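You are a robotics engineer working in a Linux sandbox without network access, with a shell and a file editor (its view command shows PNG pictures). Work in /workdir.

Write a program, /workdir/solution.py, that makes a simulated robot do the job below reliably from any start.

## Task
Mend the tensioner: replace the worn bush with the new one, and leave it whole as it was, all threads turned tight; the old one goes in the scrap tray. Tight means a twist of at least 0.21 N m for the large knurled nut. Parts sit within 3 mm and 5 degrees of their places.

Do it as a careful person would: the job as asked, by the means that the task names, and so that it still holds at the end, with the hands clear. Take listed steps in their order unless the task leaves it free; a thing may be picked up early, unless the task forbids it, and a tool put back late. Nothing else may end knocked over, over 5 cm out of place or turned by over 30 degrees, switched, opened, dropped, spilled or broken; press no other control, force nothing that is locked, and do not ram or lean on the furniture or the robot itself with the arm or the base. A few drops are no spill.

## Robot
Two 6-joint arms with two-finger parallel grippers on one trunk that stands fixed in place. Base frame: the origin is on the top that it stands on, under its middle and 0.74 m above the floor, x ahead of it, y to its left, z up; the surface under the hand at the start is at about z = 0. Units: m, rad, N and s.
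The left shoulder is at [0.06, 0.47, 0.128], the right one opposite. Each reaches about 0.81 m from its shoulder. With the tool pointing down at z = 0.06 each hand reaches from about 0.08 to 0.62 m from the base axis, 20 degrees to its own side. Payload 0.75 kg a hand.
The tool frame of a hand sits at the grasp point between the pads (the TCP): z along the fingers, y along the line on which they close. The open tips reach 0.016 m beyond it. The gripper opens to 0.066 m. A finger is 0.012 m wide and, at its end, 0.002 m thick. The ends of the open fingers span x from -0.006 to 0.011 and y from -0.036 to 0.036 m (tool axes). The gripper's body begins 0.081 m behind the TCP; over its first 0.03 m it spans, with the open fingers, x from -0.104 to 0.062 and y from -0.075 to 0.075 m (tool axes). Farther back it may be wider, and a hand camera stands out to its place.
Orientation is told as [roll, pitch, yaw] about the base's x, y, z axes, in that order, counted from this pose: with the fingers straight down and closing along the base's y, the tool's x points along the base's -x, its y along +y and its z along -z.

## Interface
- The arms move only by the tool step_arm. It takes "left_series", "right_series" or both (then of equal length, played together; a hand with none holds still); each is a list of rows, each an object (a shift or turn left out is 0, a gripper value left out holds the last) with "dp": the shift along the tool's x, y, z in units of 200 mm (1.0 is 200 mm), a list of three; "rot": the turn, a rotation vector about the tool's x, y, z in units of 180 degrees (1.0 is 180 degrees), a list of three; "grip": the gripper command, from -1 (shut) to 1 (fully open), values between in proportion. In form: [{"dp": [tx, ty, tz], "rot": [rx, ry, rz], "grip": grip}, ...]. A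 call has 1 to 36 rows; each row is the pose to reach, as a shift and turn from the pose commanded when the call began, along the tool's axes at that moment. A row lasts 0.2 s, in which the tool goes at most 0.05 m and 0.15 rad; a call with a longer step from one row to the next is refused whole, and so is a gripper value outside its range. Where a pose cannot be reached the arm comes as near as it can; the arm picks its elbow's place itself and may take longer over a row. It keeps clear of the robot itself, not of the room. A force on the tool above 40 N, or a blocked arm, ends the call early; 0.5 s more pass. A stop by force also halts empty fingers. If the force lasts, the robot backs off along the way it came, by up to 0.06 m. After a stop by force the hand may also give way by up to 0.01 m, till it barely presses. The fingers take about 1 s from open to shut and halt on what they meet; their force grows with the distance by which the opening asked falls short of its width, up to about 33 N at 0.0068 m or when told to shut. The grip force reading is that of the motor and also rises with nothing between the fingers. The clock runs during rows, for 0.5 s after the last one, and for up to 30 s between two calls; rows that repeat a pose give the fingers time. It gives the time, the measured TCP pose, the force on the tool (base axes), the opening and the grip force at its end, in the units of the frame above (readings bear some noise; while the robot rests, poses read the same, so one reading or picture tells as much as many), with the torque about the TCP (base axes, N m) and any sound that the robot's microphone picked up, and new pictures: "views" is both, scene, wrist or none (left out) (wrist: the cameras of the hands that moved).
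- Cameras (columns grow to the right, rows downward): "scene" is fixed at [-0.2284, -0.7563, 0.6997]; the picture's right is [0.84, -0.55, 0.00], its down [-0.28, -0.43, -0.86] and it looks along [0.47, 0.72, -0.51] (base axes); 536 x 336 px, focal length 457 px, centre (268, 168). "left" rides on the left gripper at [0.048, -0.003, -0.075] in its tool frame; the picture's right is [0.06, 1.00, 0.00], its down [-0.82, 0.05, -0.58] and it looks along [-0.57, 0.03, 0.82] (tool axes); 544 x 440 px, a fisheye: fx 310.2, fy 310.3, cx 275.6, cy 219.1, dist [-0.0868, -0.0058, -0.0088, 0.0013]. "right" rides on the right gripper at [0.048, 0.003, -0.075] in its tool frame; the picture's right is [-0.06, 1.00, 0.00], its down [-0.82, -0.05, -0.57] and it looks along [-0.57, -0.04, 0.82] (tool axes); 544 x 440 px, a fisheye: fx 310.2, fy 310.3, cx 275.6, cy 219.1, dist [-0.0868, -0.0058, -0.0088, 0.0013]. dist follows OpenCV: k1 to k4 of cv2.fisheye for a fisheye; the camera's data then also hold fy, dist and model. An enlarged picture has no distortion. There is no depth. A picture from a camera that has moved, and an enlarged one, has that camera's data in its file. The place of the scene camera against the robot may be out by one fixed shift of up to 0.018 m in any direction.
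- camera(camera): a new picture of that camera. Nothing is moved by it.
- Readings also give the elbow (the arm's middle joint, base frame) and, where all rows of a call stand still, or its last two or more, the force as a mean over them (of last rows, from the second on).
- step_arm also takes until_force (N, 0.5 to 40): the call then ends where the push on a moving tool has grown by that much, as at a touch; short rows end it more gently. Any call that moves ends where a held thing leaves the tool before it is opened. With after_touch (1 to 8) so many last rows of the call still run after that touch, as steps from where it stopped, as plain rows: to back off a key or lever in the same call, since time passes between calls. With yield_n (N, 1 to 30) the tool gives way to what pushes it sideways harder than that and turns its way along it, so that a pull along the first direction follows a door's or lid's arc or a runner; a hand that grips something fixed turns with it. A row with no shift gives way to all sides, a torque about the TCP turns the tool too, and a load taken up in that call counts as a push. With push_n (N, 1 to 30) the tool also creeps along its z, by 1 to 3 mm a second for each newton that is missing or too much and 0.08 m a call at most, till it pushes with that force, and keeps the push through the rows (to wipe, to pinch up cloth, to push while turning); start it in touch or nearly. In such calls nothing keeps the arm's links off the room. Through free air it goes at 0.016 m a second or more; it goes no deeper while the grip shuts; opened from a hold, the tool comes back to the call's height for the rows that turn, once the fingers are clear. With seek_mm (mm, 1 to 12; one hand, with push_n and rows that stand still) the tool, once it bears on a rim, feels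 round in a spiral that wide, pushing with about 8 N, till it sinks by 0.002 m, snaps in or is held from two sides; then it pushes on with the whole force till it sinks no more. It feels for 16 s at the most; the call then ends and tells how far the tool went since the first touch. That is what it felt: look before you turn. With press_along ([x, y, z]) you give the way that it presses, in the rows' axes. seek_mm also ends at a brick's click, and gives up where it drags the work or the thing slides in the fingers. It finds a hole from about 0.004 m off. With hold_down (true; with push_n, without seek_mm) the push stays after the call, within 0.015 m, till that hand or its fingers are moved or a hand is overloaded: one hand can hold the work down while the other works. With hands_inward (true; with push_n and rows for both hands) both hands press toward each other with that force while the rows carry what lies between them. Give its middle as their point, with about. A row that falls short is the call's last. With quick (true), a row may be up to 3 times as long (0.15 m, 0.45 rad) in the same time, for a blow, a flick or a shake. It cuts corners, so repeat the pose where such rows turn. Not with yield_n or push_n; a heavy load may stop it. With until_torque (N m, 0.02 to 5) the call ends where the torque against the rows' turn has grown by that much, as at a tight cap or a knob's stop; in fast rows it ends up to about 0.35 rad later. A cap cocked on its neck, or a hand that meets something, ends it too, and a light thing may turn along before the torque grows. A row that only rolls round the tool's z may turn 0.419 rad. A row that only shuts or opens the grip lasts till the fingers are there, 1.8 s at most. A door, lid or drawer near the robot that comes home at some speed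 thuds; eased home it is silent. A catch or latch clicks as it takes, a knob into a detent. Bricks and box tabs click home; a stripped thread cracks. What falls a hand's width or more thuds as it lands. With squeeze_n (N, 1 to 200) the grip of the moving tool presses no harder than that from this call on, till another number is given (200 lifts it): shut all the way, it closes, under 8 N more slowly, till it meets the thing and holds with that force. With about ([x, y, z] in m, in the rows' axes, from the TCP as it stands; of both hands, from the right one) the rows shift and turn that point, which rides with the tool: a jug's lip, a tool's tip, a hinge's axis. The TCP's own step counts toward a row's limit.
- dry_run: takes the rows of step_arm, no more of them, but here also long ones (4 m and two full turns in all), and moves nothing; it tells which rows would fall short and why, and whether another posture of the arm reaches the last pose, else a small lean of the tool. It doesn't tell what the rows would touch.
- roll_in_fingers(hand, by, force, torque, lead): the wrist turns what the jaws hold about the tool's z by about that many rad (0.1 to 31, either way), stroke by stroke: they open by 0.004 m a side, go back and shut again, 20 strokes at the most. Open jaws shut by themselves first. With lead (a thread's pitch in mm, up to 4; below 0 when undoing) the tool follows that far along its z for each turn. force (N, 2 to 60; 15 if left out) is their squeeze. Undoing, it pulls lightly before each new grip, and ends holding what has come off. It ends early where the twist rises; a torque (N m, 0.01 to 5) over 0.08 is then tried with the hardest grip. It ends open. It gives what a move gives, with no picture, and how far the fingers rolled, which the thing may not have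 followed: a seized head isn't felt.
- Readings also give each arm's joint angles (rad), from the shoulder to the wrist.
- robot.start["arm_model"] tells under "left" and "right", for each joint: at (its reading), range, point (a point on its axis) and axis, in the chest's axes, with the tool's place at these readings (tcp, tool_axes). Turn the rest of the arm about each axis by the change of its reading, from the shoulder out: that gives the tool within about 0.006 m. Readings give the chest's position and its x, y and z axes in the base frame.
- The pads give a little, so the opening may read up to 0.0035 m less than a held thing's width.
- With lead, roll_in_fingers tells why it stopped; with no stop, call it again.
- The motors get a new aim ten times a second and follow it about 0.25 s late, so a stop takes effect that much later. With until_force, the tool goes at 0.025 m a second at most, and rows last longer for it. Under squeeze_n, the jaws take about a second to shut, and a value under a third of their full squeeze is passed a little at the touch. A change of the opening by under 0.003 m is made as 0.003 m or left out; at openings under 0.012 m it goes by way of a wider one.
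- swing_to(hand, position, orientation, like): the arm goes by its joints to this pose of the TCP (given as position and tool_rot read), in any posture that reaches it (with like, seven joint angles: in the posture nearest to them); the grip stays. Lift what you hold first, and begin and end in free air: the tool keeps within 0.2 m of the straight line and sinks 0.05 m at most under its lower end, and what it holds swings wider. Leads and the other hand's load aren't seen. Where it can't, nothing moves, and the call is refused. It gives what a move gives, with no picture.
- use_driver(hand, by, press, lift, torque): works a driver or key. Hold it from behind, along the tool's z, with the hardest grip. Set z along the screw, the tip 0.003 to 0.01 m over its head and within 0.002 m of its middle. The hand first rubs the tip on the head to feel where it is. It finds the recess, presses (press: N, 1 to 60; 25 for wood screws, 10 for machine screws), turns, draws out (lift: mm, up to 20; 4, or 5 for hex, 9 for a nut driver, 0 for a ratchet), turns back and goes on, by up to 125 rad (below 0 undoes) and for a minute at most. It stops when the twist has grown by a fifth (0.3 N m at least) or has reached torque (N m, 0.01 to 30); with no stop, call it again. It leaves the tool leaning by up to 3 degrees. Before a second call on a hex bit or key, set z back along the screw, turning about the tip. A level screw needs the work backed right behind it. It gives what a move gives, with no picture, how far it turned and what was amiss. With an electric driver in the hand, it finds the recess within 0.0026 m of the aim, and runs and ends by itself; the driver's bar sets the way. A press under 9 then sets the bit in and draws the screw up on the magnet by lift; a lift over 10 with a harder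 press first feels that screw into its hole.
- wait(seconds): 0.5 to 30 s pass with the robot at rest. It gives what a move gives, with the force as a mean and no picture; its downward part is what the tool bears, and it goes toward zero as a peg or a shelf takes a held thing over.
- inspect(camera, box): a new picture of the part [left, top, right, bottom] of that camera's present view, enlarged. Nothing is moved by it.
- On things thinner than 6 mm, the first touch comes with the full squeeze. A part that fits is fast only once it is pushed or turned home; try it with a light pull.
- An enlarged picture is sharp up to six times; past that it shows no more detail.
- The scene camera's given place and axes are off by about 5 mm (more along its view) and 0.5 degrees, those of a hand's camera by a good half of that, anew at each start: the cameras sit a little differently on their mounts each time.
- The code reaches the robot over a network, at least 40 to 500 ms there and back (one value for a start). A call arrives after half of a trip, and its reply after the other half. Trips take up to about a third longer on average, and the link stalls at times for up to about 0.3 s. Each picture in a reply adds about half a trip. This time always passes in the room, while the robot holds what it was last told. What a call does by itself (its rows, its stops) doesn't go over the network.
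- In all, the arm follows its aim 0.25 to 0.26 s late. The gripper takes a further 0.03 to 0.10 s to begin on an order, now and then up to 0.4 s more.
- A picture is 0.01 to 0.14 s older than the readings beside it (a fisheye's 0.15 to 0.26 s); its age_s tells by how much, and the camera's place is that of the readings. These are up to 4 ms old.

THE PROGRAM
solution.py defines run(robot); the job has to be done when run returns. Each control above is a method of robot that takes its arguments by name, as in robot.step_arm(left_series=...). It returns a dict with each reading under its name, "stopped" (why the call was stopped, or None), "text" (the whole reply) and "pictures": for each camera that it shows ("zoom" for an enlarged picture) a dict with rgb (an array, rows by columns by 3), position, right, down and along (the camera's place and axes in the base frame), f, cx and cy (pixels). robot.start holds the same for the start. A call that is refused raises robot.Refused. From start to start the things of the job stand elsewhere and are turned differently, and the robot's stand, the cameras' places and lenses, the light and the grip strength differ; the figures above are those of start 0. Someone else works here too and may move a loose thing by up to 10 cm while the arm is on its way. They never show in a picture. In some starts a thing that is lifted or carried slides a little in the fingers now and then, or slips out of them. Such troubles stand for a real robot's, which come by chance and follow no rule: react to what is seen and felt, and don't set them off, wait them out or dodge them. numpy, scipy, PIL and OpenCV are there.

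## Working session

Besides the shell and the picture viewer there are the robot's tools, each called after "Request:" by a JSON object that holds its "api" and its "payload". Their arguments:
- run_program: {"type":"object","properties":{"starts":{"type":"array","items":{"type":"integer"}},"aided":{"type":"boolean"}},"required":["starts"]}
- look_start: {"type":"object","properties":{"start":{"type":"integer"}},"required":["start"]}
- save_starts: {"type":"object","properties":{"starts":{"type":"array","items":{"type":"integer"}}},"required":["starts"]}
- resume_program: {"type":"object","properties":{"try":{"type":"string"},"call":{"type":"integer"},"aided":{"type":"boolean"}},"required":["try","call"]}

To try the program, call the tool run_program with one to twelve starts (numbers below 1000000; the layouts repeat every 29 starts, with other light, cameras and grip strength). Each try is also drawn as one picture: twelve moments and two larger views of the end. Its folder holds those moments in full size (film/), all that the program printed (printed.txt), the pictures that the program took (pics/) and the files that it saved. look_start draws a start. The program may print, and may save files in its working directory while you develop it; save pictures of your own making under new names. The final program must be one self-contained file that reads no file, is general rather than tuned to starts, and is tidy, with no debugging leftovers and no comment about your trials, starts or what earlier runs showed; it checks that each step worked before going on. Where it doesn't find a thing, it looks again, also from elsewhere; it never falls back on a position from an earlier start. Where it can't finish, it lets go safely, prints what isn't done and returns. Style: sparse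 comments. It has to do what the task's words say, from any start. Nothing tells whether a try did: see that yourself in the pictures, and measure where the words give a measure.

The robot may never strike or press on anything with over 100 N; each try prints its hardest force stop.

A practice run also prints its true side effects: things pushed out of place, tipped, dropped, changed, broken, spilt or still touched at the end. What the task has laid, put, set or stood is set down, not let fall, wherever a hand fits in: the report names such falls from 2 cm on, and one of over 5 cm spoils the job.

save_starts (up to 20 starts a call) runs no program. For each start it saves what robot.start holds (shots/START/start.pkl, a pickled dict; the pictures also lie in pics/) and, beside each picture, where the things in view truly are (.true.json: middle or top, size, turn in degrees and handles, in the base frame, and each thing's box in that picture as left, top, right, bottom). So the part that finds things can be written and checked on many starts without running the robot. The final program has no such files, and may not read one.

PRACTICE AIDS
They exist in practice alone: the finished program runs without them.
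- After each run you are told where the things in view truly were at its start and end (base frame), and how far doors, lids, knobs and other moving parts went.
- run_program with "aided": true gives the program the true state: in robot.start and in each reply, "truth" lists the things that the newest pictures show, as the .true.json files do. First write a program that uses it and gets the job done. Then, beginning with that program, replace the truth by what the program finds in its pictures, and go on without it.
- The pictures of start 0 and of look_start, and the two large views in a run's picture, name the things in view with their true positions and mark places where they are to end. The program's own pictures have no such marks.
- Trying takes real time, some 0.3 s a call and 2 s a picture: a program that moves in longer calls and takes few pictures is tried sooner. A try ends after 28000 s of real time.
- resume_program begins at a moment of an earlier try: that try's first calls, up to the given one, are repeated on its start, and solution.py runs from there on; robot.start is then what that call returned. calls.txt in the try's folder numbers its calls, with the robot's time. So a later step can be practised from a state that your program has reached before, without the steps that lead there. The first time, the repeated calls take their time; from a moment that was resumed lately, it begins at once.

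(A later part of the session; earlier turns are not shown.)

```bash
cd /workdir && cat src/f_bench.py
```

```text
# ---------------------------------------------------------------- finding and carrying

CELL = 5 * MM
FLOOR = grid(0.45, CELL) + MIDDLE
MAST = np.array([(-0.3 * max(z - 0.06, 0), 0, z, np.interp(z, (0.04, 0.11, 0.14), (0.047, 0.036, 0.022)))
                 for z in np.arange(0.01, 0.45, 0.015)])
LOOKOUTS = [(0.2, 0.09, 0.0), (0.32, 0.05, 0.0), (0.12, 0.2, 0.7), (0.25, 0.26, 0.0), (0.15, 0.03, -0.6)]
TRAY = (0.065, 0.055)
UPRIGHT_REACH, TILTED_REACH = 0.54, 0.62
CLEAR = 0.105


class Part:
    """place, yaw: its pose on the table. foot, axes: its pose in the hand. level: its height on the spindle.

    fell: it may rest in any way. askew: it rests in none that is known. shunned: headings of grips that failed.
    """

    def __init__(self, name, colour, pieces, seat, bite, offset=2 * MM):
        self.name, self.colour, self.pieces, self.bite, self.offset = name, colour, pieces, bite, offset
        self.radius, self.height = pieces[0][0] * MM, pieces[0][2] * MM
        self.seat = self.level = seat
        self.lying = LYING if pieces is BUSH else np.pi / 2
        self.place = self.axes = self.foot = None
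        self.yaw, self.tilt, self.fell, self.askew, self.shunned = 0.0, 0.0, False, False, []
        self.lay(0.0)

    def lay(self, slant):
        """Take the part to rest with its axis this far from upright."""
        self.slant, self.shape = slant, Shape(*self.pieces, slant=slant)
        self.width = 2 * self.shape.pieces[-1 if slant == HEADLONG else 0, 0]
        self.grip_height = {0.0: self.height - self.bite, HEADLONG: 0.85 * self.height - 7 * MM}.get(slant, 12 * MM)

    def middle(self):
        return self.place + turn(UP * self.yaw) @ self.shape.middle * [1, 1, 0]

    def postures(self):
        """The slants and yaws in which it may be found."""
        if not self.fell:
            return [(self.slant, self.yaw)]
        standing, turns = ([0.0, HEADLONG], range(-9, 9)) if self.pieces is BUSH else ([0.0], range(-4, 5))
        return [(slant, self.yaw) for slant in standing] + [(self.lying, self.yaw + k * np.pi / 9) for k in turns]

    def balls(self, R, p):
        return np.c_[self.shape.middles @ R.T + p, self.shape.sizes]

    def grasp(self, foot, R):
        """The TCP's place for gripping the part that stands at foot."""
        return foot + UP * (self.grip_height + 4 * MM) - R @ [self.offset, 0, 12 * MM]

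    def carried(self, foot, R):
        """The hand's pose, near the axes R, that holds the part as it would rest at foot."""
        R = upright(R @ self.axes[:, 2]) @ R
        return foot - R @ self.foot, R


class Bench:
    """site and yaw are the tensioner's. Places are as the left arm reads them; the right one is matched to it."""

    def __init__(self, robot):
        self.left, self.right = self.arms = Arm(robot, 'left'), Arm(robot, 'right')
        self.nut = Part('nut', 'grey', NUT, 70 * MM, 12.5 * MM, 0.5 * MM)
        self.collar = Part('collar', 'grey', COLLAR, 60 * MM, 8 * MM)
        self.worn = Part('worn bush', 'brown', BUSH, 26 * MM, 7.5 * MM)
        self.new = Part('new bush', 'brass', BUSH, 26 * MM, 7 * MM)
        self.parts = [self.nut, self.collar, self.worn, self.new]
        self.stack = [self.worn, self.collar, self.nut]
        self.site, self.yaw, self.tray = None, 0.0, None
        self.bare, self.clutter = False, np.zeros((0, 4))

    def other(self, arm):
        return self.right if arm is self.left else self.left

    def on_table(self, but=None):
        return [part for part in self.parts if part.place is not None and part is not but]

    def toward(self, arm, distance):
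        return self.site + unit(arm.shoulder - self.site * [1, 1, 0]) * distance

    def rise(self, arm, z):
        if arm.p[2] < z - 0.01:
            arm.goto(np.r_[arm.p[:2], z])

    def rest(self, arm):
        home = arm.shoulder + flat(arm.sign * 0.6) * 0.27 + UP * 0.3
        if norm(arm.p - home) > 0.05:
            self.rise(arm, 0.13)
            arm.bend(home, tool(arm.sign * 0.6))

    def reach(self, arm, p, R, alone=True):
        """Go above everything on the table to this pose, with the other arm out of the way."""
        if alone:
            self.rest(self.other(arm))
        self.rise(arm, 0.145 if arm.held in (self.worn, self.new) else 0.125)
        return arm.bend(p, R) or arm.goto(p, R) or norm(arm.p - p) < 0.018

    def travel(self, arm, p, R, alone=True):
        expect(self.reach(arm, p, R, alone), 'the %s arm did not get where it was sent' % arm.side)

    def note_bare(self, view):
        self.bare |= view.plan('table', FLOOR + UP * self.site[2]) > 0

    def note_clutter(self):
        """Take the large patches that are neither bare table nor known things to be tall obstacles."""
        depth = cv2.distanceTransform((~self.bare).astype('u1'), cv2.DIST_L2, 3).ravel() * CELL
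        edge = (depth > 0.033) & (depth < 0.04) & (norm(FLOOR - self.site) < 0.4) & (norm(FLOOR * [1, 1, 0]) > 0.12)
        edge &= (norm(FLOOR - self.site) > 0.09) & (norm(FLOOR - self.tray[0]) > 0.09) & (FLOOR[:, 0] > 0)
        self.clutter = np.array([(*p[:2], z, 0.033) for p in FLOOR[edge][::2]
                                 for z in np.arange(0.02, 0.2, 0.04)]).reshape(-1, 4)

    def obstacles(self, but=None, spindle=True):
        G = grid(1, 0.125)
        square = G[abs(G).max(1) == 1]

        def rim(middle, yaw, half, z):
            return [[*(middle + p)[:2], self.site[2] + z, 0.008] for p in square * [*half, 0] @ turn(UP * yaw).T]
        balls = [MAST, self.clutter, rim(*self.tray, TRAY, 0.022)]
        balls += [part.balls(turn(UP * part.yaw), part.place) for part in self.on_table(but)]
        if spindle:
            balls += [[*(self.site + UP * z), r] for z, r in ((0.037, 0.031), (0.06, 0.018), (0.076, 0.018))]
            balls += [rim(self.site, self.yaw, (0.029, 0.054), 0.005)]
        return np.vstack(balls)

    def room(self, part, foot, *stances):
        """The gap between what stands around and a hand that grips the part at foot, for each of these axes."""
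        balls = self.obstacles(part, norm((foot - self.site)[:2]) > 0.02)
        return np.array([clearance(part.grasp(foot, R), R, 0.05, balls) for R in stances])

    def stance(self, arm, part, foot):
        """The hand's axes for gripping the part at foot, turned so as to keep clear."""
        facing = arm.facing(foot)
        if part.slant != part.lying:
            swings = np.linspace(-0.6, 0.6, 7) if part.tilt > 0.05 else np.linspace(-2.6, 2.6, 27)
        else:
            swings = np.array([s for s in wrap(part.yaw - facing + np.array([0, np.pi])) if abs(s) < 2.7])
        stances = [tool(facing + swing, part.tilt) for swing in swings]
        shunned = (abs(wrap(facing + swings[:, None] - part.shunned)) < 0.5).sum(1)
        merit = np.minimum(self.room(part, foot, *stances), 0.025) - 0.002 * abs(swings) - 0.01 * shunned
        return stances[merit.argmax()]

    def tilt_for(self, arm, *places):
        return float(np.clip((max(map(arm.distance, places)) - UPRIGHT_REACH) / 0.2, 0, 0.5))

    def sight_tensioner(self, arm, view=None, least=0.33, guess=None):
        """Measure the tensioner anew, and with it how the hand leans. Tells whether it was seen."""
        view = view or arm.look()
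        site, yaw = guess or (self.site, self.yaw)
        R, p, score = fit_tensioner(view, tensioner(self.stack), turn(UP * yaw), site)
        if score < least or norm(p - site) > 0.05:
            return False
        fix, before = upright(R[:, 2]), arm.p
        site, self.yaw = arm.p + fix @ (p - arm.p), bearing(fix @ R[:, 0])
        if arm is self.left or self.site is None:
            self.site = site
        arm.correct(fix @ arm.lean, arm.shift + self.site - site)
        view.p, view.R = arm.p + fix @ (view.p - before), fix @ view.R
        return True

    def find_tensioner(self, arm, view):
        if self.site is not None and self.sight_tensioner(arm, view, 0.42):
            return True
        found = view.search('green', np.array(PLATE[:2]) * MM, MIDDLE + UP * 0.012, 0.4, 4 * MM)
        return any(self.sight_tensioner(arm, view, 0.42, (place * [1, 1, 0], yaw))
                   for score, place, yaw in found if score > 0.45)

    def lookouts(self):
        """Pictures of the whole table from one place after another, each with the arm that took it."""
        for x, y, swing in LOOKOUTS:
            for arm in self.arms:
                spot = np.array([x, y if arm is self.left else -y - 0.12, 0.3])
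                if self.reach(arm, spot, tool(arm.sign * (np.pi / 2 - swing))):
                    yield arm, arm.look()

    def survey(self):
        """Find the tensioner with both hands, the tray, the new bush and the bare parts of the table."""
        seen = set()
        for arm, view in self.lookouts():
            if self.find_tensioner(arm, view):
                seen.add(arm)
            if self.site is None:
                continue
            floor = MIDDLE + UP * self.site[2]
            self.note_bare(view)
            self.sight_tray(view, floor, 0.42, 0.6 if self.tray is None else 0.8)
            if self.new.place is None:
                self.seek(arm, self.new, self.hints(view, self.new, floor, 0.42))
            if len(seen) == 2 and self.tray and self.new.place is not None:
                return
        expect(self.site is not None, 'the tensioner was not found')
        expect(self.tray, 'the scrap tray was not found')
        expect(self.new.place is not None, 'the new bush was not found')

    def sight_tray(self, view, near, span, least):
        score, place, yaw = view.search('red', TRAY, near + UP * 0.022, span, 4 * MM)[0]
        if score > least:
            self.tray = place - UP * 0.022, yaw
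        return score > least

    def sight(self, arm, part, guess, doubtful=False):
        """Take a close look at this place on the table; tells whether the part rests there."""
        view, fits = arm.look(guess + UP * part.height * 0.7, 0.038), []
        for slant, yaw in part.postures():
            shape, R = Shape(*part.pieces, slant=slant), turn(UP * yaw)
            R, p, score = fit_part(view, shape, R, guess - R @ shape.middle * [1, 1, 0], [0.01, 0.01, 0.004, 0.02, 0.02, 0.15])
            if score > 0.35 and (not doubtful or view.bears_out(shape, R, p, part.colour)):
                fits.append((score, slant, bearing(R[:, 0]), p))
        if fits:
            _, slant, part.yaw, part.place = max(fits, key=lambda f: f[0])
            part.lay(slant)
            part.askew = False
        return bool(fits)

    def hints(self, view, part, near, span):
        """Scores and places of what has the part's colour and size in this picture, round near."""
        taken = [(np.zeros(3), 0.05), (self.site, 0.035)] + [(other.middle(), 0.02) for other in self.on_table(part)]
        bare = KDTree(FLOOR[self.bare.ravel(), :2])

        def open_to(G):
            reached = np.minimum(self.left.distance(G), self.right.distance(G)) < TILTED_REACH + 0.02
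            on_table = (G[:, 0] > -0.09) & (bare.query(G[:, :2], distance_upper_bound=0.06)[0] < 1)
            return np.all([reached, on_table] + [norm((G - p)[:, :2]) > r for p, r in taken], 0)
        height = part.height / 2 if part.fell else part.height - 3 * MM
        found = view.search(part.colour, (part.radius,), near + UP * height, span, where=open_to)
        return [(score, top - UP * height) for score, top, _ in found if score > 0.1]

    def seek(self, arm, part, hints):
        return any(self.sight(arm, part, place, doubtful=True) for _, place in hints)

    def locate(self, arm, part):
        """Measure the part at its last place or near it, from where the hand is."""
        return self.sight(arm, part, part.middle()) or self.seek(arm, part, self.hints(arm.look(), part, part.place, 0.14))

    def circle(self, near):
        """Pictures of this place from all sides, each with the arm that took it."""
        arm = min(self.arms, key=lambda a: a.distance(near))
        arm.grip(OPEN)
        for swing in (0, 1.3, -1.3, 2.5, -2.5):
            heading = arm.facing(near) + swing
            spot, R = near - flat(heading) * 0.08 + UP * 0.22, tool(heading)
            spot = arm.shoulder + flat(arm.facing(spot)) * np.clip(arm.distance(spot), 0.22, 0.5) + UP * spot[2]
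            if clearance(spot, R, OPEN, self.obstacles()) > 0.03 and self.reach(arm, spot, R):
                yield arm, arm.look()

    def find(self, part):
        """Look for a lost part round its last place, and then all over the table."""
        near, part.fell, seen = np.r_[part.place[:2], self.site[2]], True, []
        for views, middle, span in ((self.circle(near), near, 0.25), (self.lookouts(), MIDDLE + UP * near[2], 0.42)):
            for arm, view in views:
                self.sight_tray(view, self.tray[0], 0.13, 0.8)
                hints = self.hints(view, part, middle, span)
                if self.seek(arm, part, hints):
                    return
                seen += hints
            weights = [sum(score for score, other in seen if norm(other - place) < 0.02) for _, place in seen]
            if seen and max(weights) > (1.5 if middle is near else 0.6):
                part.place, part.askew = seen[np.argmax(weights)][1], True
                return part.lay(0.0)
        raise Failed('the %s was not found' % part.name)

    def sight_held(self, arm):
        """Measure how the held part sits in the fingers."""
        part = arm.held
        R, p = arm.R @ part.axes, arm.p + arm.R @ part.foot
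        pinch = arm.p + arm.R @ [part.offset, 0, 12 * MM]
        view = arm.look(p + R[:, 2] * part.height * 0.7, 0.033, past_load=False)
        fits = []
        for pivot in np.radians([0, 7, -7, 14, -14, 22, -22]):
            S = turn(arm.R[:, 1] * pivot)
            fits.append(fit_part(view, part.shape, S @ R, pinch + S @ (p - pinch), [0.003, 0.001, 0.0015, 0.01, 0.04, 0.01]))
            if fits[0][2] > 0.5:
                break
        R, p, score = max(fits, key=lambda f: f[2])
        if score > 0.3:
            part.axes, part.foot = arm.R.T @ R, arm.R.T @ (p - arm.p)

    def take(self, arm, part, foot):
        heading = bearing(arm.R[:, 1]) - np.pi / 2
        heading += np.pi * (part.slant == part.lying and np.cos(heading - part.yaw) < 0)
        arm.held, part.place, part.shunned = part, None, []
        part.axes, part.foot = arm.R.T @ turn(UP * heading), arm.R.T @ (foot - arm.p) * [1, 0, 1]

    def close_on(self, arm, part, foot):
        """Shut the fingers; tells whether they hold the part."""
        arm.grip(0)
        if -2.4 * MM < arm.width - part.width < 0.6 * MM:
            part.fell = False
            self.take(arm, part, foot)
        return arm.held is part

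    def let_go(self, arm):
        arm.held = None
        arm.relax()
        arm.grip(0.048)

    def pick(self, arm, part, tilt=0.0, R=None):
        """Take the part from the table; tells whether the hand has it. If not, its place is found anew."""
        part.place, part.tilt = np.r_[part.place[:2], self.site[2]], tilt
        planned, slant, yaw = part.place, part.slant, part.yaw
        R = self.stance(arm, part, planned) if R is None else R
        if slant and self.room(part, planned, R) < 2 * MM:
            return self.dislodge(arm, part)
        arm.grip(0.054)
        there = self.reach(arm, part.grasp(planned, R) + UP * (0.125 - part.grip_height), R)
        for gap in (0.05, 0.017, 0):
            if not there:
                break
            if not self.locate(arm, part):
                return self.find(part)
            swing = wrap(part.yaw - yaw) * (slant == part.lying)
            if norm((part.place - planned)[:2]) > 0.03 or part.slant != slant or abs(swing) > 0.4:
                return False
            R, yaw = turn(UP * swing) @ R, part.yaw
            there = arm.goto(part.grasp(part.place, R) + UP * gap, R, tries=1 if gap > 0.02 else 2, step=0.02)
        if there and self.close_on(arm, part, part.place):
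            arm.goto(arm.p + UP * 0.02, step=0.01)
            self.sight_held(arm)
            return True
        part.shunned.append(bearing(R[:, 1]) - np.pi / 2)
        part.askew, part.fell = part.fell and len(part.shunned) > 1, True
        arm.grip(0.054)
        return False

    def dislodge(self, arm, part):
        """Grip a part that leans on something or lies close by it, however it comes, and take it to a free place."""
        part.place, part.tilt = np.r_[part.middle()[:2], self.site[2]], self.tilt_for(arm, part.place)
        part.fell = True
        part.lay(0.0)
        R = self.stance(arm, part, part.place)
        part.shunned.append(bearing(R[:, 1]) - np.pi / 2)
        arm.grip(0.056)
        for height in (0.125, 0.085):
            if not self.reach(arm, part.place + UP * height, R) if height > 0.1 else not arm.goto(part.place + UP * height, R):
                return False
            hints = self.hints(arm.look(), part, part.place, 0.03)
            if not hints:
                return self.find(part)
            part.place = hints[0][1]
        arm.goto(part.place + UP * 0.06 - R @ [3 * MM, 0, 0], R, tries=2)
        arm.drive(part.place[2] + (0.024 if part.pieces is BUSH else 0.019), 2, 4 * MM)
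        foot = arm.R.T @ (part.place - arm.p)
        arm.grip(0)
        if not (0.007 < arm.width < 0.048 and arm.drive(arm.p[2] + 0.03, 8) and arm.width > 0.007):
            arm.grip(0.056)
            return self.find(part)
        part.width = arm.width
        self.take(arm, part, arm.p + arm.R @ foot)
        self.park(arm, self.toward(arm, 0.2), [(arm, UPRIGHT_REACH + 0.2 * part.tilt)], 0.15)

    def free_spots(self, near, reaches, apart):
        """Bare places that these arms reach and that leave room for a hand, the closest to near first."""
        room = cv2.distanceTransform(self.bare.astype('u1'), cv2.DIST_L2, 3).ravel() * CELL
        taken = [(np.zeros(3), 0.125), (self.site, apart), (self.tray[0], 0.1)] + [(p.place, 0.07) for p in self.on_table()]
        gaps = [room - 0.04, FLOOR[:, 0] + 0.02] + [norm((FLOOR - p)[:, :2]) - r for p, r in taken]
        gaps += [reach - arm.distance(FLOOR) for arm, reach in reaches] + [arm.distance(FLOOR) - 0.22 for arm in self.arms]
        gap = np.min(gaps, 0)
        expect(gap.max() > -0.01, 'no free place on the table')
        order = np.argsort(norm(FLOOR - near) - 20 * np.minimum(gap, 0) - 2 * np.minimum(gap, 0.015))
        return FLOOR[order[gap[order] > -0.01]] + UP * self.site[2]

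    def set_down(self, arm, spot, R, standoff=0.016):
        """Lower the held part till it stands on what lies at spot, and leave it there."""
        part = arm.held
        expect(arm.goto(*part.carried(spot + UP * standoff, R), step=0.02), 'no way down for the ' + part.name)
        expect(not arm.drive(arm.p[2] - 2.5 * standoff, 2, 4 * MM), 'nothing to stand the %s on' % part.name)
        part.place, part.yaw = arm.p + arm.R @ part.foot, bearing(arm.R @ part.axes[:, 0])
        self.let_go(arm)
        arm.goto(arm.p + UP * 0.045, step=0.02)

    def park(self, arm, near, reaches, apart=0.1, to_tip=False):
        """Stand the held part on a free place of the table."""
        part = arm.held
        for _ in range(4):
            spots = self.free_spots(near, reaches, apart)
            spot = max(spots[::13], key=lambda p: self.tipping(arm, part, p)[0]) if to_tip else spots[0]
            part.yaw = self.tipping(arm, part, spot)[1]
            R = self.stance(arm, part, spot)
            self.travel(arm, *part.carried(spot + UP * CLEAR, R))
            taken = arm.look().plan('table', FLOOR + UP * spot[2]) < 0
            taken &= (norm(FLOOR - spot) < 0.035).reshape(taken.shape)
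            if taken.sum() < 8:
                if not part.fell:
                    self.sight_held(arm)
                self.set_down(arm, spot, R, 0.03 if part.fell else 0.016)
                return self.locate(arm, part) or self.find(part)
            self.bare &= ~taken
        raise Failed('no free place for the ' + part.name)

    def tipping(self, arm, part, spot):
        """The room that the hand has for tipping the part at spot, and the yaw across the arm that gives it."""
        yaws = arm.facing(spot) + np.pi / 2 + np.array([0, -0.4, 0.4])
        stances = [tool(yaw + way, side * part.lying / 2) for yaw in yaws for way in (0, np.pi) for side in (-1, 1)]
        room = np.minimum(self.room(part, spot, *stances).reshape(3, 4).min(1), 0.025)
        return room.max(), yaws[room.argmax()]

    def stand_up(self, arm, part):
        """Tip a fallen part a quarter turn toward standing, after taking it to where there is room for that."""
        room, yaw = self.tipping(arm, part, part.place)
        aligned = part.slant == HEADLONG or abs(np.sin(part.yaw - yaw)) < 0.25
        if part.shunned or room < 0.015 or not aligned or not 0.2 < arm.distance(part.place) < 0.46:
            if not self.pick(arm, part):
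                return
            self.park(arm, arm.shoulder + unit(MIDDLE - arm.shoulder) * 0.3, [(arm, 0.44)], to_tip=True)
        if part.slant == HEADLONG:
            part.yaw = self.tipping(arm, part, part.place)[1]
        if part.slant and self.pick(arm, part, R=tool(part.yaw, -part.lying / 2)):
            spot, old = np.r_[(arm.p + arm.R @ part.foot)[:2], self.site[2]], part.shape
            part.lay(part.slant - part.lying)
            part.width = arm.width
            part.foot = part.foot + part.axes @ (old.shift - old.R @ part.shape.R.T @ part.shape.shift)
            part.axes = part.axes @ old.R @ part.shape.R.T
            arm.goto(arm.p + UP * 0.035)
            arm.goto(*part.carried(spot + UP * 0.045, arm.R))
            self.sight_held(arm)
            self.set_down(arm, spot, arm.R, 0.03)
            part.lay(part.lying if part.slant else 0.0)
            part.fell = True

    def fetch(self, part, arm, to=None):
        """Get the part into this hand, by way of the table where it stands too far. to: where it is to go, if far."""
        for _ in range(16):
            distance, nearest = arm.distance(part.place), min(self.arms, key=lambda a: a.distance(part.place))
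            if part.askew or part.slant and nearest.distance(part.place) > UPRIGHT_REACH:
                self.dislodge(nearest, part)
            elif part.slant and (to is None or max(distance, arm.distance(to)) > UPRIGHT_REACH):
                self.stand_up(nearest, part)
            elif distance < (UPRIGHT_REACH + 0.008 if to is None else TILTED_REACH):
                if self.pick(arm, part, 0.0 if to is None else self.tilt_for(arm, part.place, to)):
                    return
            else:
                carrier = arm if distance < TILTED_REACH else self.other(arm)
                if self.pick(carrier, part, max(self.tilt_for(carrier, part.place), 0.2 * (carrier is self.right))):
                    self.hand_over(carrier, arm)
        raise Failed('could not pick up the ' + part.name)

    def hand_over(self, carrier, arm):
        """Stand the held part where this arm can take it."""
        reaches = [(carrier, UPRIGHT_REACH + 0.2 * carrier.held.tilt),
                   (arm, UPRIGHT_REACH - 0.02 if arm is self.left else TILTED_REACH - 0.03)]
        self.park(carrier, self.toward(arm, 0.13), reaches, 0.08)
```

```bash
cd /workdir && cat src/g_job.py
```

```text
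# ---------------------------------------------------------------- the job

PITCH, STUD_TOP, THREAD_TOP, JOURNAL_TOP, PULLEY_TOP = np.array([1.5, 87, 78, 60, 50]) * MM
TIGHT, FRICTION, FIRM = 0.21, 0.09, 0.37
TIP = np.array([3.3, 0, 16]) * MM
HOLD_TILT = np.radians(72)
HOLD_WAY = [(0.1, 0.055), (0.06, 0.035), (0.03, 0.03), (0.018, 0), (0, 0)]


class Job(Bench):
    """The left hand does the work on the spindle; the right one holds the pulley and serves the tray."""

    holder = stray = None

    def look_round(self):
        for arm in self.arms:
            facing = arm.facing(arm.p)
            arm.goto(arm.shoulder + flat(facing) * 0.33 + UP * 0.32, tool(facing))
        self.survey()
        for arm in self.arms:
            self.rest(arm)
            self.note_bare(arm.look())
        self.note_clutter()

    def approach(self, R, heights):
        """Come down over the spindle through these heights of the TCP, measuring at each."""
        arm = self.left
        if self.holder:
            self.travel(arm, self.toward(arm, 0.12) + UP * heights[0], R, alone=False)
        self.travel(arm, self.site + UP * heights[0], R, alone=not self.holder)
        arm.grip(0.046)
        seen = self.sight_tensioner(arm)
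        for z in heights[1:]:
            expect(seen and arm.goto(self.site + UP * z, R), 'lost the way to the tensioner')
            seen = self.sight_tensioner(arm)

    def grip_on_spindle(self, part, R):
        arm = self.left
        for dz in (0, 1.5 * MM, -1.5 * MM):
            foot = self.site + UP * part.level
            p = part.grasp(foot, R) + UP * dz
            if arm.goto(p, R, tries=3, step=0.015) and abs(arm.p - p).max() < 3 * MM and self.close_on(arm, part, foot):
                return
            arm.grip(0.046)
            arm.goto(self.site + UP * 0.11, R, step=0.015)
            self.sight_tensioner(arm)
        self.stray = part
        raise Failed('no grip on the ' + part.name)

    def foot_height(self):
        arm = self.left
        return (arm.p + arm.R @ arm.held.foot - self.site)[2]

    def slide_to(self, height, most, step=4 * MM):
        """Slide the held part along the spindle till its foot is at this height."""
        return self.left.drive(self.left.p[2] + height - self.foot_height(), most, step)

    def lift_off(self):
        arm, part = self.left, self.left.held
        expect(self.slide_to(STUD_TOP + 7 * MM, 14, 6 * MM), 'the %s sticks on the spindle' % part.name)
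        self.stack.remove(part)
        arm.relax()
        arm.goto(arm.p + UP * 0.012)
        self.sight_held(arm)

    def put_aside(self):
        arm = self.left
        self.park(arm, self.toward(arm, 0.13), [(arm, UPRIGHT_REACH)])

    def sweep(self):
        """The lowest and highest heading between which the left hand can turn on the nut, clear of the mast."""
        headings = self.left.facing(self.site) + np.linspace(-2.7, 2.7, 55)
        gaps = np.array([clearance(self.site + UP * 0.088, tool(h), 0.046, MAST) for h in headings])
        free = gaps >= min(0.007, np.convolve(gaps, np.ones(9), 'valid').max() / 9 - 0.002)
        runs = np.split(headings, np.flatnonzero(np.diff(free)) + 1)[0 if free[0] else 1::2]
        return max(runs, key=len)[[0, -1]]

    def take_off_nut(self):
        arm, nut, (low, high) = self.left, self.nut, self.sweep()
        if nut not in self.stack:
            return
        self.approach(tool(low), (0.15, 0.112))
        for _ in range(int(14 * 2 * np.pi / (high - low))):
            self.grip_on_spindle(nut, tool(low))
            arm.roll(low - high)
            nut.level = min(nut.level + PITCH * (high - low) / (2 * np.pi), THREAD_TOP)
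            if nut.level > THREAD_TOP - 1.2 * MM and self.slide_to(self.foot_height() + 9 * MM, 6):
                self.lift_off()
                return self.put_aside()
            self.let_go(arm)
            arm.roll(high - low)
        raise Failed('the nut does not come off')

    def take_off_collar(self):
        arm, collar = self.left, self.collar
        if collar in self.stack:
            R = self.stance(arm, collar, self.site + UP * collar.seat)
            self.approach(R, (0.14, 0.1))
            self.grip_on_spindle(collar, R)
            self.lift_off()
            self.put_aside()

    def holding(self, lane, back=0.0, up=0.0):
        """The right hand's pose on the pulley's rim, or so far back and up along a lane (heading, bend)."""
        heading = lane[0] + lane[1] * back / 0.1
        R = tool(heading, HOLD_TILT)
        return self.site + UP * (0.0425 + up) + flat(heading) * (0.003 - back) - R @ TIP, R

    def lane(self, but=None):
        """The lane by which the right hand can best come to the pulley, and the gap that it then keeps."""
        balls, facing = self.obstacles(but, spindle=False), self.right.facing(self.site)
        gaps = {(swing, bend): min(clearance(*self.holding((facing + swing, bend), *at), OPEN, balls) for at in HOLD_WAY)
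                for swing in np.linspace(-1.1, 1.1, 45) for bend in (0, -0.45 * swing)}
        swing, bend = max(gaps, key=lambda lane: min(gaps[lane], 0.02) - 0.01 * norm(lane))
        return (facing + swing, bend), gaps[swing, bend]

    def hold_pulley(self):
        arm = self.right
        facing = arm.facing(self.site)
        for _ in range(3):
            self.travel(arm, self.site - flat(facing) * 0.16 + UP * 0.22, tool(facing))
            arm.grip(OPEN)
            view = arm.look()
            self.sight_tensioner(arm, view, 0.42)
            self.sight_tray(view, self.tray[0], 0.13, 0.6)
            self.seek(arm, self.new, self.hints(view, self.new, self.new.place, 0.13))
            lane, gap = self.lane()
            blocker = max(self.on_table(), key=lambda part: self.lane(part)[1])
            if gap > 0.015 or self.lane(blocker)[1] < gap + 0.004:
                break
            self.fetch(blocker, self.left)
            self.put_aside()
        expect(gap > -0.012, 'no room beside the pulley')
        self.travel(arm, *self.holding((facing, 0), 0.1, 0.11))
        self.holder = lane, arm.lean, arm.shift
        arm.goto(*self.holding(lane, 0.1, 0.09))
        misses = 0
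        for back, up in HOLD_WAY:
            expect(misses < 2 and arm.goto(*self.holding(lane, back, up), tries=2, step=0.02 if up else 0.01),
                   'lost the way to the pulley')
            if up:
                misses = 0 if self.sight_tensioner(arm, least=0.3) else misses + 1
        arm.grip(0)
        expect(arm.width > 0.053, 'no grip on the pulley')
        arm.press(-15 * UP)

    def leave_pulley(self):
        if not self.holder:
            return
        self.travel(self.left, self.toward(self.left, 0.12) + UP * 0.15, self.left.R, alone=False)
        arm, (lane, lean, shift), self.holder = self.right, self.holder, None
        arm.relax()
        arm.grip(OPEN)
        for back, up in HOLD_WAY[-2::-1]:
            arm.goto(*self.holding(lane, back, up + 0.004), step=0.015)
        arm.goto(*self.holding((arm.facing(self.site), 0), 0.1, 0.13))
        arm.correct(lean, shift)
        self.rest(arm)

    def beside(self):
        """The left hand's axes over the spindle while the right hand holds the pulley."""
        hand = [(-0.082, 0, -0.125), (-0.06, 0, -0.125), (0, -0.05, -0.09), (0, 0, -0.09), (0, 0.05, -0.09)]
        balls = np.vstack([MAST, np.c_[self.right.p + hand @ self.right.R.T, np.full(len(hand), 0.03)]])
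        headings = self.left.facing(self.site) + np.linspace(-2.6, 2.6, 53)
        return tool(max(headings, key=lambda h: min(clearance(self.site + UP * z, tool(h + twist), 0.046, balls)
                                                    for z in (0.067, 0.11) for twist in (-0.25, 0.25))))

    def work_out(self, height, force=6.0):
        """Work the tight bush up to this height, twisting it to and fro."""
        arm, part = self.left, self.left.held
        line, R = arm.p, arm.R
        for i in range(45):
            part.level = self.foot_height()
            if part.level > height - MM:
                arm.stroke(line, R, 0.0)
                return True
            arm.stroke(line, R, 2 * MM, force, 0.25 * (-1) ** i)
            gain = self.foot_height() - part.level
            force = np.clip(force + (2 if gain < 1.5 * MM else -4 if gain > 5 * MM else 0), 0, 22)
        return False

    def take_out_bush(self):
        arm, worn = self.left, self.worn
        if worn not in self.stack:
            return
        self.hold_pulley()
        R = self.beside()
        self.approach(R, (0.15, 0.11, 0.059 + worn.level))
        self.grip_on_spindle(worn, R)
        expect(self.work_out(PULLEY_TOP + 4 * MM), 'the worn bush does not come out')
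        self.lift_off()
        self.leave_pulley()
        self.hand_over(arm, self.right)

    def scrap_bush(self):
        arm, part = self.right, self.worn
        for _ in range(3):
            middle, yaw = self.tray
            if (abs((part.place - middle) @ turn(UP * yaw))[:2] < np.array(TRAY) - 0.012).all():
                return self.rest(arm)
            self.fetch(part, arm, middle)
            for _ in range(2):
                spot = np.r_[self.tray[0][:2], self.site[2] + 4 * MM]
                R = tool(arm.facing(spot), part.tilt)
                self.travel(arm, *part.carried(spot + UP * CLEAR, R))
                expect(self.sight_tray(arm.look(), spot, 0.14, 0.45), 'lost sight of the tray')
            self.sight_held(arm)
            self.set_down(arm, np.r_[self.tray[0][:2], spot[2]], R)
            self.rise(arm, 0.145)
            self.sight_tray(arm.look(), spot, 0.14, 0.45)
            self.locate(arm, part) or self.find(part)
        raise Failed('the worn bush does not stay in the tray')

    def put_on(self, part, entry, rest, R):
        """Fetch the part, lower it over the spindle's edge at the height entry, and leave it at the height rest."""
        arm = self.left
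        if part not in self.stack:
            self.fetch(part, arm)
        elif part.level > entry - 4.5 * MM:
            self.approach(R, (0.15, 0.125))
            self.grip_on_spindle(part, R)
            self.lift_off()
        else:
            return
        self.travel(arm, *part.carried(self.site + UP * (CLEAR + 0.005), R))
        self.sight_held(arm)
        expect(self.sight_tensioner(arm), 'lost sight of the tensioner')
        arm.goto(*part.carried(self.site + UP * (STUD_TOP + 7 * MM), R), tries=2)
        if entry < STUD_TOP:
            self.sight_tensioner(arm)
            arm.goto(*part.carried(self.site + UP * (entry + 7 * MM), R), tries=2, step=0.01)
        for dx, dy in ((0, 0), (0, 0), (1.2, 0), (-1.2, 0), (0, 1.2), (0, -1.2), (2.4, 0), (-2.4, 0)):
            self.sight_held(arm)
            self.sight_tensioner(arm)
            foot = self.site + UP * (entry + 3 * MM) + R @ [dx * MM, dy * MM, 0]
            expect(arm.goto(*part.carried(foot, R), tries=4, step=0.01), 'no way down for the ' + part.name)
            if self.slide_to(entry - 7 * MM, 4, 3 * MM) or self.foot_height() < entry - 4.5 * MM:
                break
            self.slide_to(entry + 4 * MM, 8)
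            expect(part.axes[2, 2] < -np.cos(0.12), 'the %s has turned in the fingers' % part.name)
        else:
            raise Failed('the %s does not go on' % part.name)
        part.level = rest - 5 * MM * self.slide_to(rest - 5 * MM, 6)
        self.stack.append(part)
        self.let_go(arm)

    def over_spindle(self):
        return self.stance(self.left, self.new, self.site + UP * self.new.seat)

    def tips(self):
        return (self.left.p + self.left.R @ TIP - self.site)[2]

    def feel(self, width, height, R):
        """Set the finger tips, this far apart, on what lies at this height or lower; the height they get to."""
        arm = self.left
        arm.goto(self.site + UP * (max(height, self.tips()) + 5 * MM) - R @ TIP, R, step=0.01)
        arm.grip(width)
        arm.goto(self.site + UP * (height + 5 * MM) - R @ TIP, R, tries=3, step=0.01)
        arm.drive(arm.p[2] - 0.085, 2, 3 * MM)
        return self.tips()

    def gauge(self, part, R):
        """Measure the top part's level by touch, against the pulley's face."""
        top = self.feel(0.022, part.level + part.height, R)
        part.level = top - self.feel(0.044, PULLEY_TOP, R) + PULLEY_TOP - part.height
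        self.left.goto(self.site + UP * 0.125, R, step=0.015)

    def seated(self, part, R, leeway):
        """Tells whether the top part is on its seat; a doubtful measure is taken again."""
        for _ in range(2):
            self.gauge(part, R)
            if -3 * MM < part.level - part.seat < leeway:
                part.level = part.seat
                return True
            part.level = max(part.level, part.seat)
            self.sight_tensioner(self.left)
        return False

    def fit_bush(self):
        arm, new, R = self.left, self.new, self.over_spindle()
        self.put_on(new, JOURNAL_TOP, PULLEY_TOP - 2 * MM, R)
        for most in (18, 22, 24):
            self.approach(R, (0.125,))
            self.feel(0.022, new.level + new.height, R)
            line, force = arm.p, 6
            for i in range(40):
                before = self.tips()
                if arm.stroke(line, R, -2 * MM, -force, 0.15 * (-1) ** i):
                    break
                force += 2 * (before - self.tips() < 0.5 * MM)
                if force > most or norm((arm.p - line)[:2]) > 6 * MM:
                    break
            arm.relax()
            new.level = self.tips() - new.height
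            if self.seated(new, R, 1.5 * MM):
                return
        raise Failed('the new bush does not go home')

    def fit_collar(self):
        collar, R = self.collar, self.over_spindle()
        self.put_on(collar, STUD_TOP, collar.seat, R)
        expect(self.seated(collar, R, 2.5 * MM), 'the collar does not sit on the bush')

    def tighten(self):
        """Turn the snug nut on in small steps; returns the twist that it bore."""
        twists = [0.0]
        while len(twists) < 9 and sorted(twists)[-2:][0] < FIRM:
            self.left.roll(0.04, 0.02)
            twists.append(self.left.torque[2])
        return sorted(twists)[-2]

    def screw_down(self):
        """Run the nut down fast, bring it up snug slowly, and tighten it with a fresh grip."""
        arm, nut, (low, high) = self.left, self.nut, self.sweep()
        snug, turns = False, 0.0
        while turns < 12:
            self.grip_on_spindle(nut, tool(high))
            arm.stroke(arm.p, tool(high), -MM)
            free, before = (nut.level - nut.seat - 0.3 * MM) / PITCH * 2 * np.pi, arm.q[5]
            if snug and self.tighten() > TIGHT + FRICTION:
                return self.let_go(arm)
            angle, step = (free, 0.4) if free > 0.5 else (3.4, 0.1)
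            snug = not snug and arm.roll(min(angle, high - low), step, until_torque=0.15)
            angle = abs(arm.q[5] - before)
            self.let_go(arm)
            arm.roll(-angle)
            turns += max(angle, 0.5) / (2 * np.pi)
            nut.level = max(nut.level - PITCH * angle / (2 * np.pi), nut.seat)
        raise Failed('the nut does not come tight')

    def fit_nut(self):
        arm, nut, R = self.left, self.nut, tool(self.sweep()[1])
        self.put_on(nut, STUD_TOP, THREAD_TOP, R)
        self.approach(R, (0.125, 0.112))
        if nut.level < THREAD_TOP - 4 * MM:
            # a nut that sits this low and lifts freely has missed the thread: turn it over
            self.grip_on_spindle(nut, R)
            if self.slide_to(self.foot_height() + 9 * MM, 6):
                self.lift_off()
                self.put_aside()
                nut.lay(nut.slant or HEADLONG)
                raise Failed('the nut misses the thread')
            self.let_go(arm)
        self.screw_down()
        if not self.seated(nut, R, 2.8 * MM):
            self.take_off_nut()
            raise Failed('the nut jams before it is down')

    def trace(self, part):
        """Find out where a part went that left the fingers: onto the spindle or onto the table."""
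        if part.place is None or norm((part.place - self.site)[:2]) < 0.06:
            R, last, part.place = self.over_spindle(), part.place, None
            self.approach(R, (0.15, 0.125))
            self.stack = [other for other in self.stack if other is not part]
            part.level = STUD_TOP
            self.gauge(part, R)
            if part.level > part.seat - 4.5 * MM:
                return self.stack.append(part)
            part.place = self.site if last is None else last
        self.stack = [other for other in self.stack if other is not part]
        self.find(part)

    def clear_hands(self):
        """After a mishap, set down what is held and take the hands off the work."""
        arm = self.right if self.right.held else self.left
        part = arm.held
        if part:
            foot = arm.p + arm.R @ part.foot - self.site
            if arm.slipped() or norm(foot[:2]) < 0.012 and foot[2] < STUD_TOP - 3 * MM:
                self.stray, part.place, part.level = part, self.site + foot * [1, 1, 0], foot[2]
                self.let_go(arm)
        self.leave_pulley()
        if arm.held:
            self.park(arm, arm.p, [(arm, UPRIGHT_REACH)])

    def see_through(self, step):
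        """Do this step, starting it afresh after each mishap. Returns the last mishap if it cannot be done."""
        mishap = None
        for _ in range(8):
            try:
                self.clear_hands()
                if self.stray:
                    self.trace(self.stray)
                    self.stray = None
                step()
                return None
            except Failed as failure:
                mishap = failure
        return mishap

    def withdraw(self):
        with suppress(Failed):
            self.clear_hands()
        for arm in self.arms:
            with suppress(Failed):
                if arm.held:
                    arm.drive(0.0, 2, 6 * MM)
                    self.let_go(arm)
                self.rest(arm)


def run(robot):
    job = Job(robot)
    steps = [job.look_round, job.take_off_nut, job.take_off_collar, job.take_out_bush, job.scrap_bush,
             job.fit_bush, job.fit_collar, job.fit_nut]
    undone = []
    while steps:
        step = steps.pop(0)
        mishap = job.see_through(step)
        if mishap:
            print('Could not %s: %s.' % (step.__name__.replace('_', ' '), mishap))
            undone.append(step)
            if step != job.scrap_bush:
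                break
            job.stray = None
    job.withdraw()
    undone = [step.__name__.replace('_', ' ') for step in undone + steps]
    print('Not done: %s.' % ', '.join(undone) if undone else 'The bush is replaced and the nut is tight.')
```

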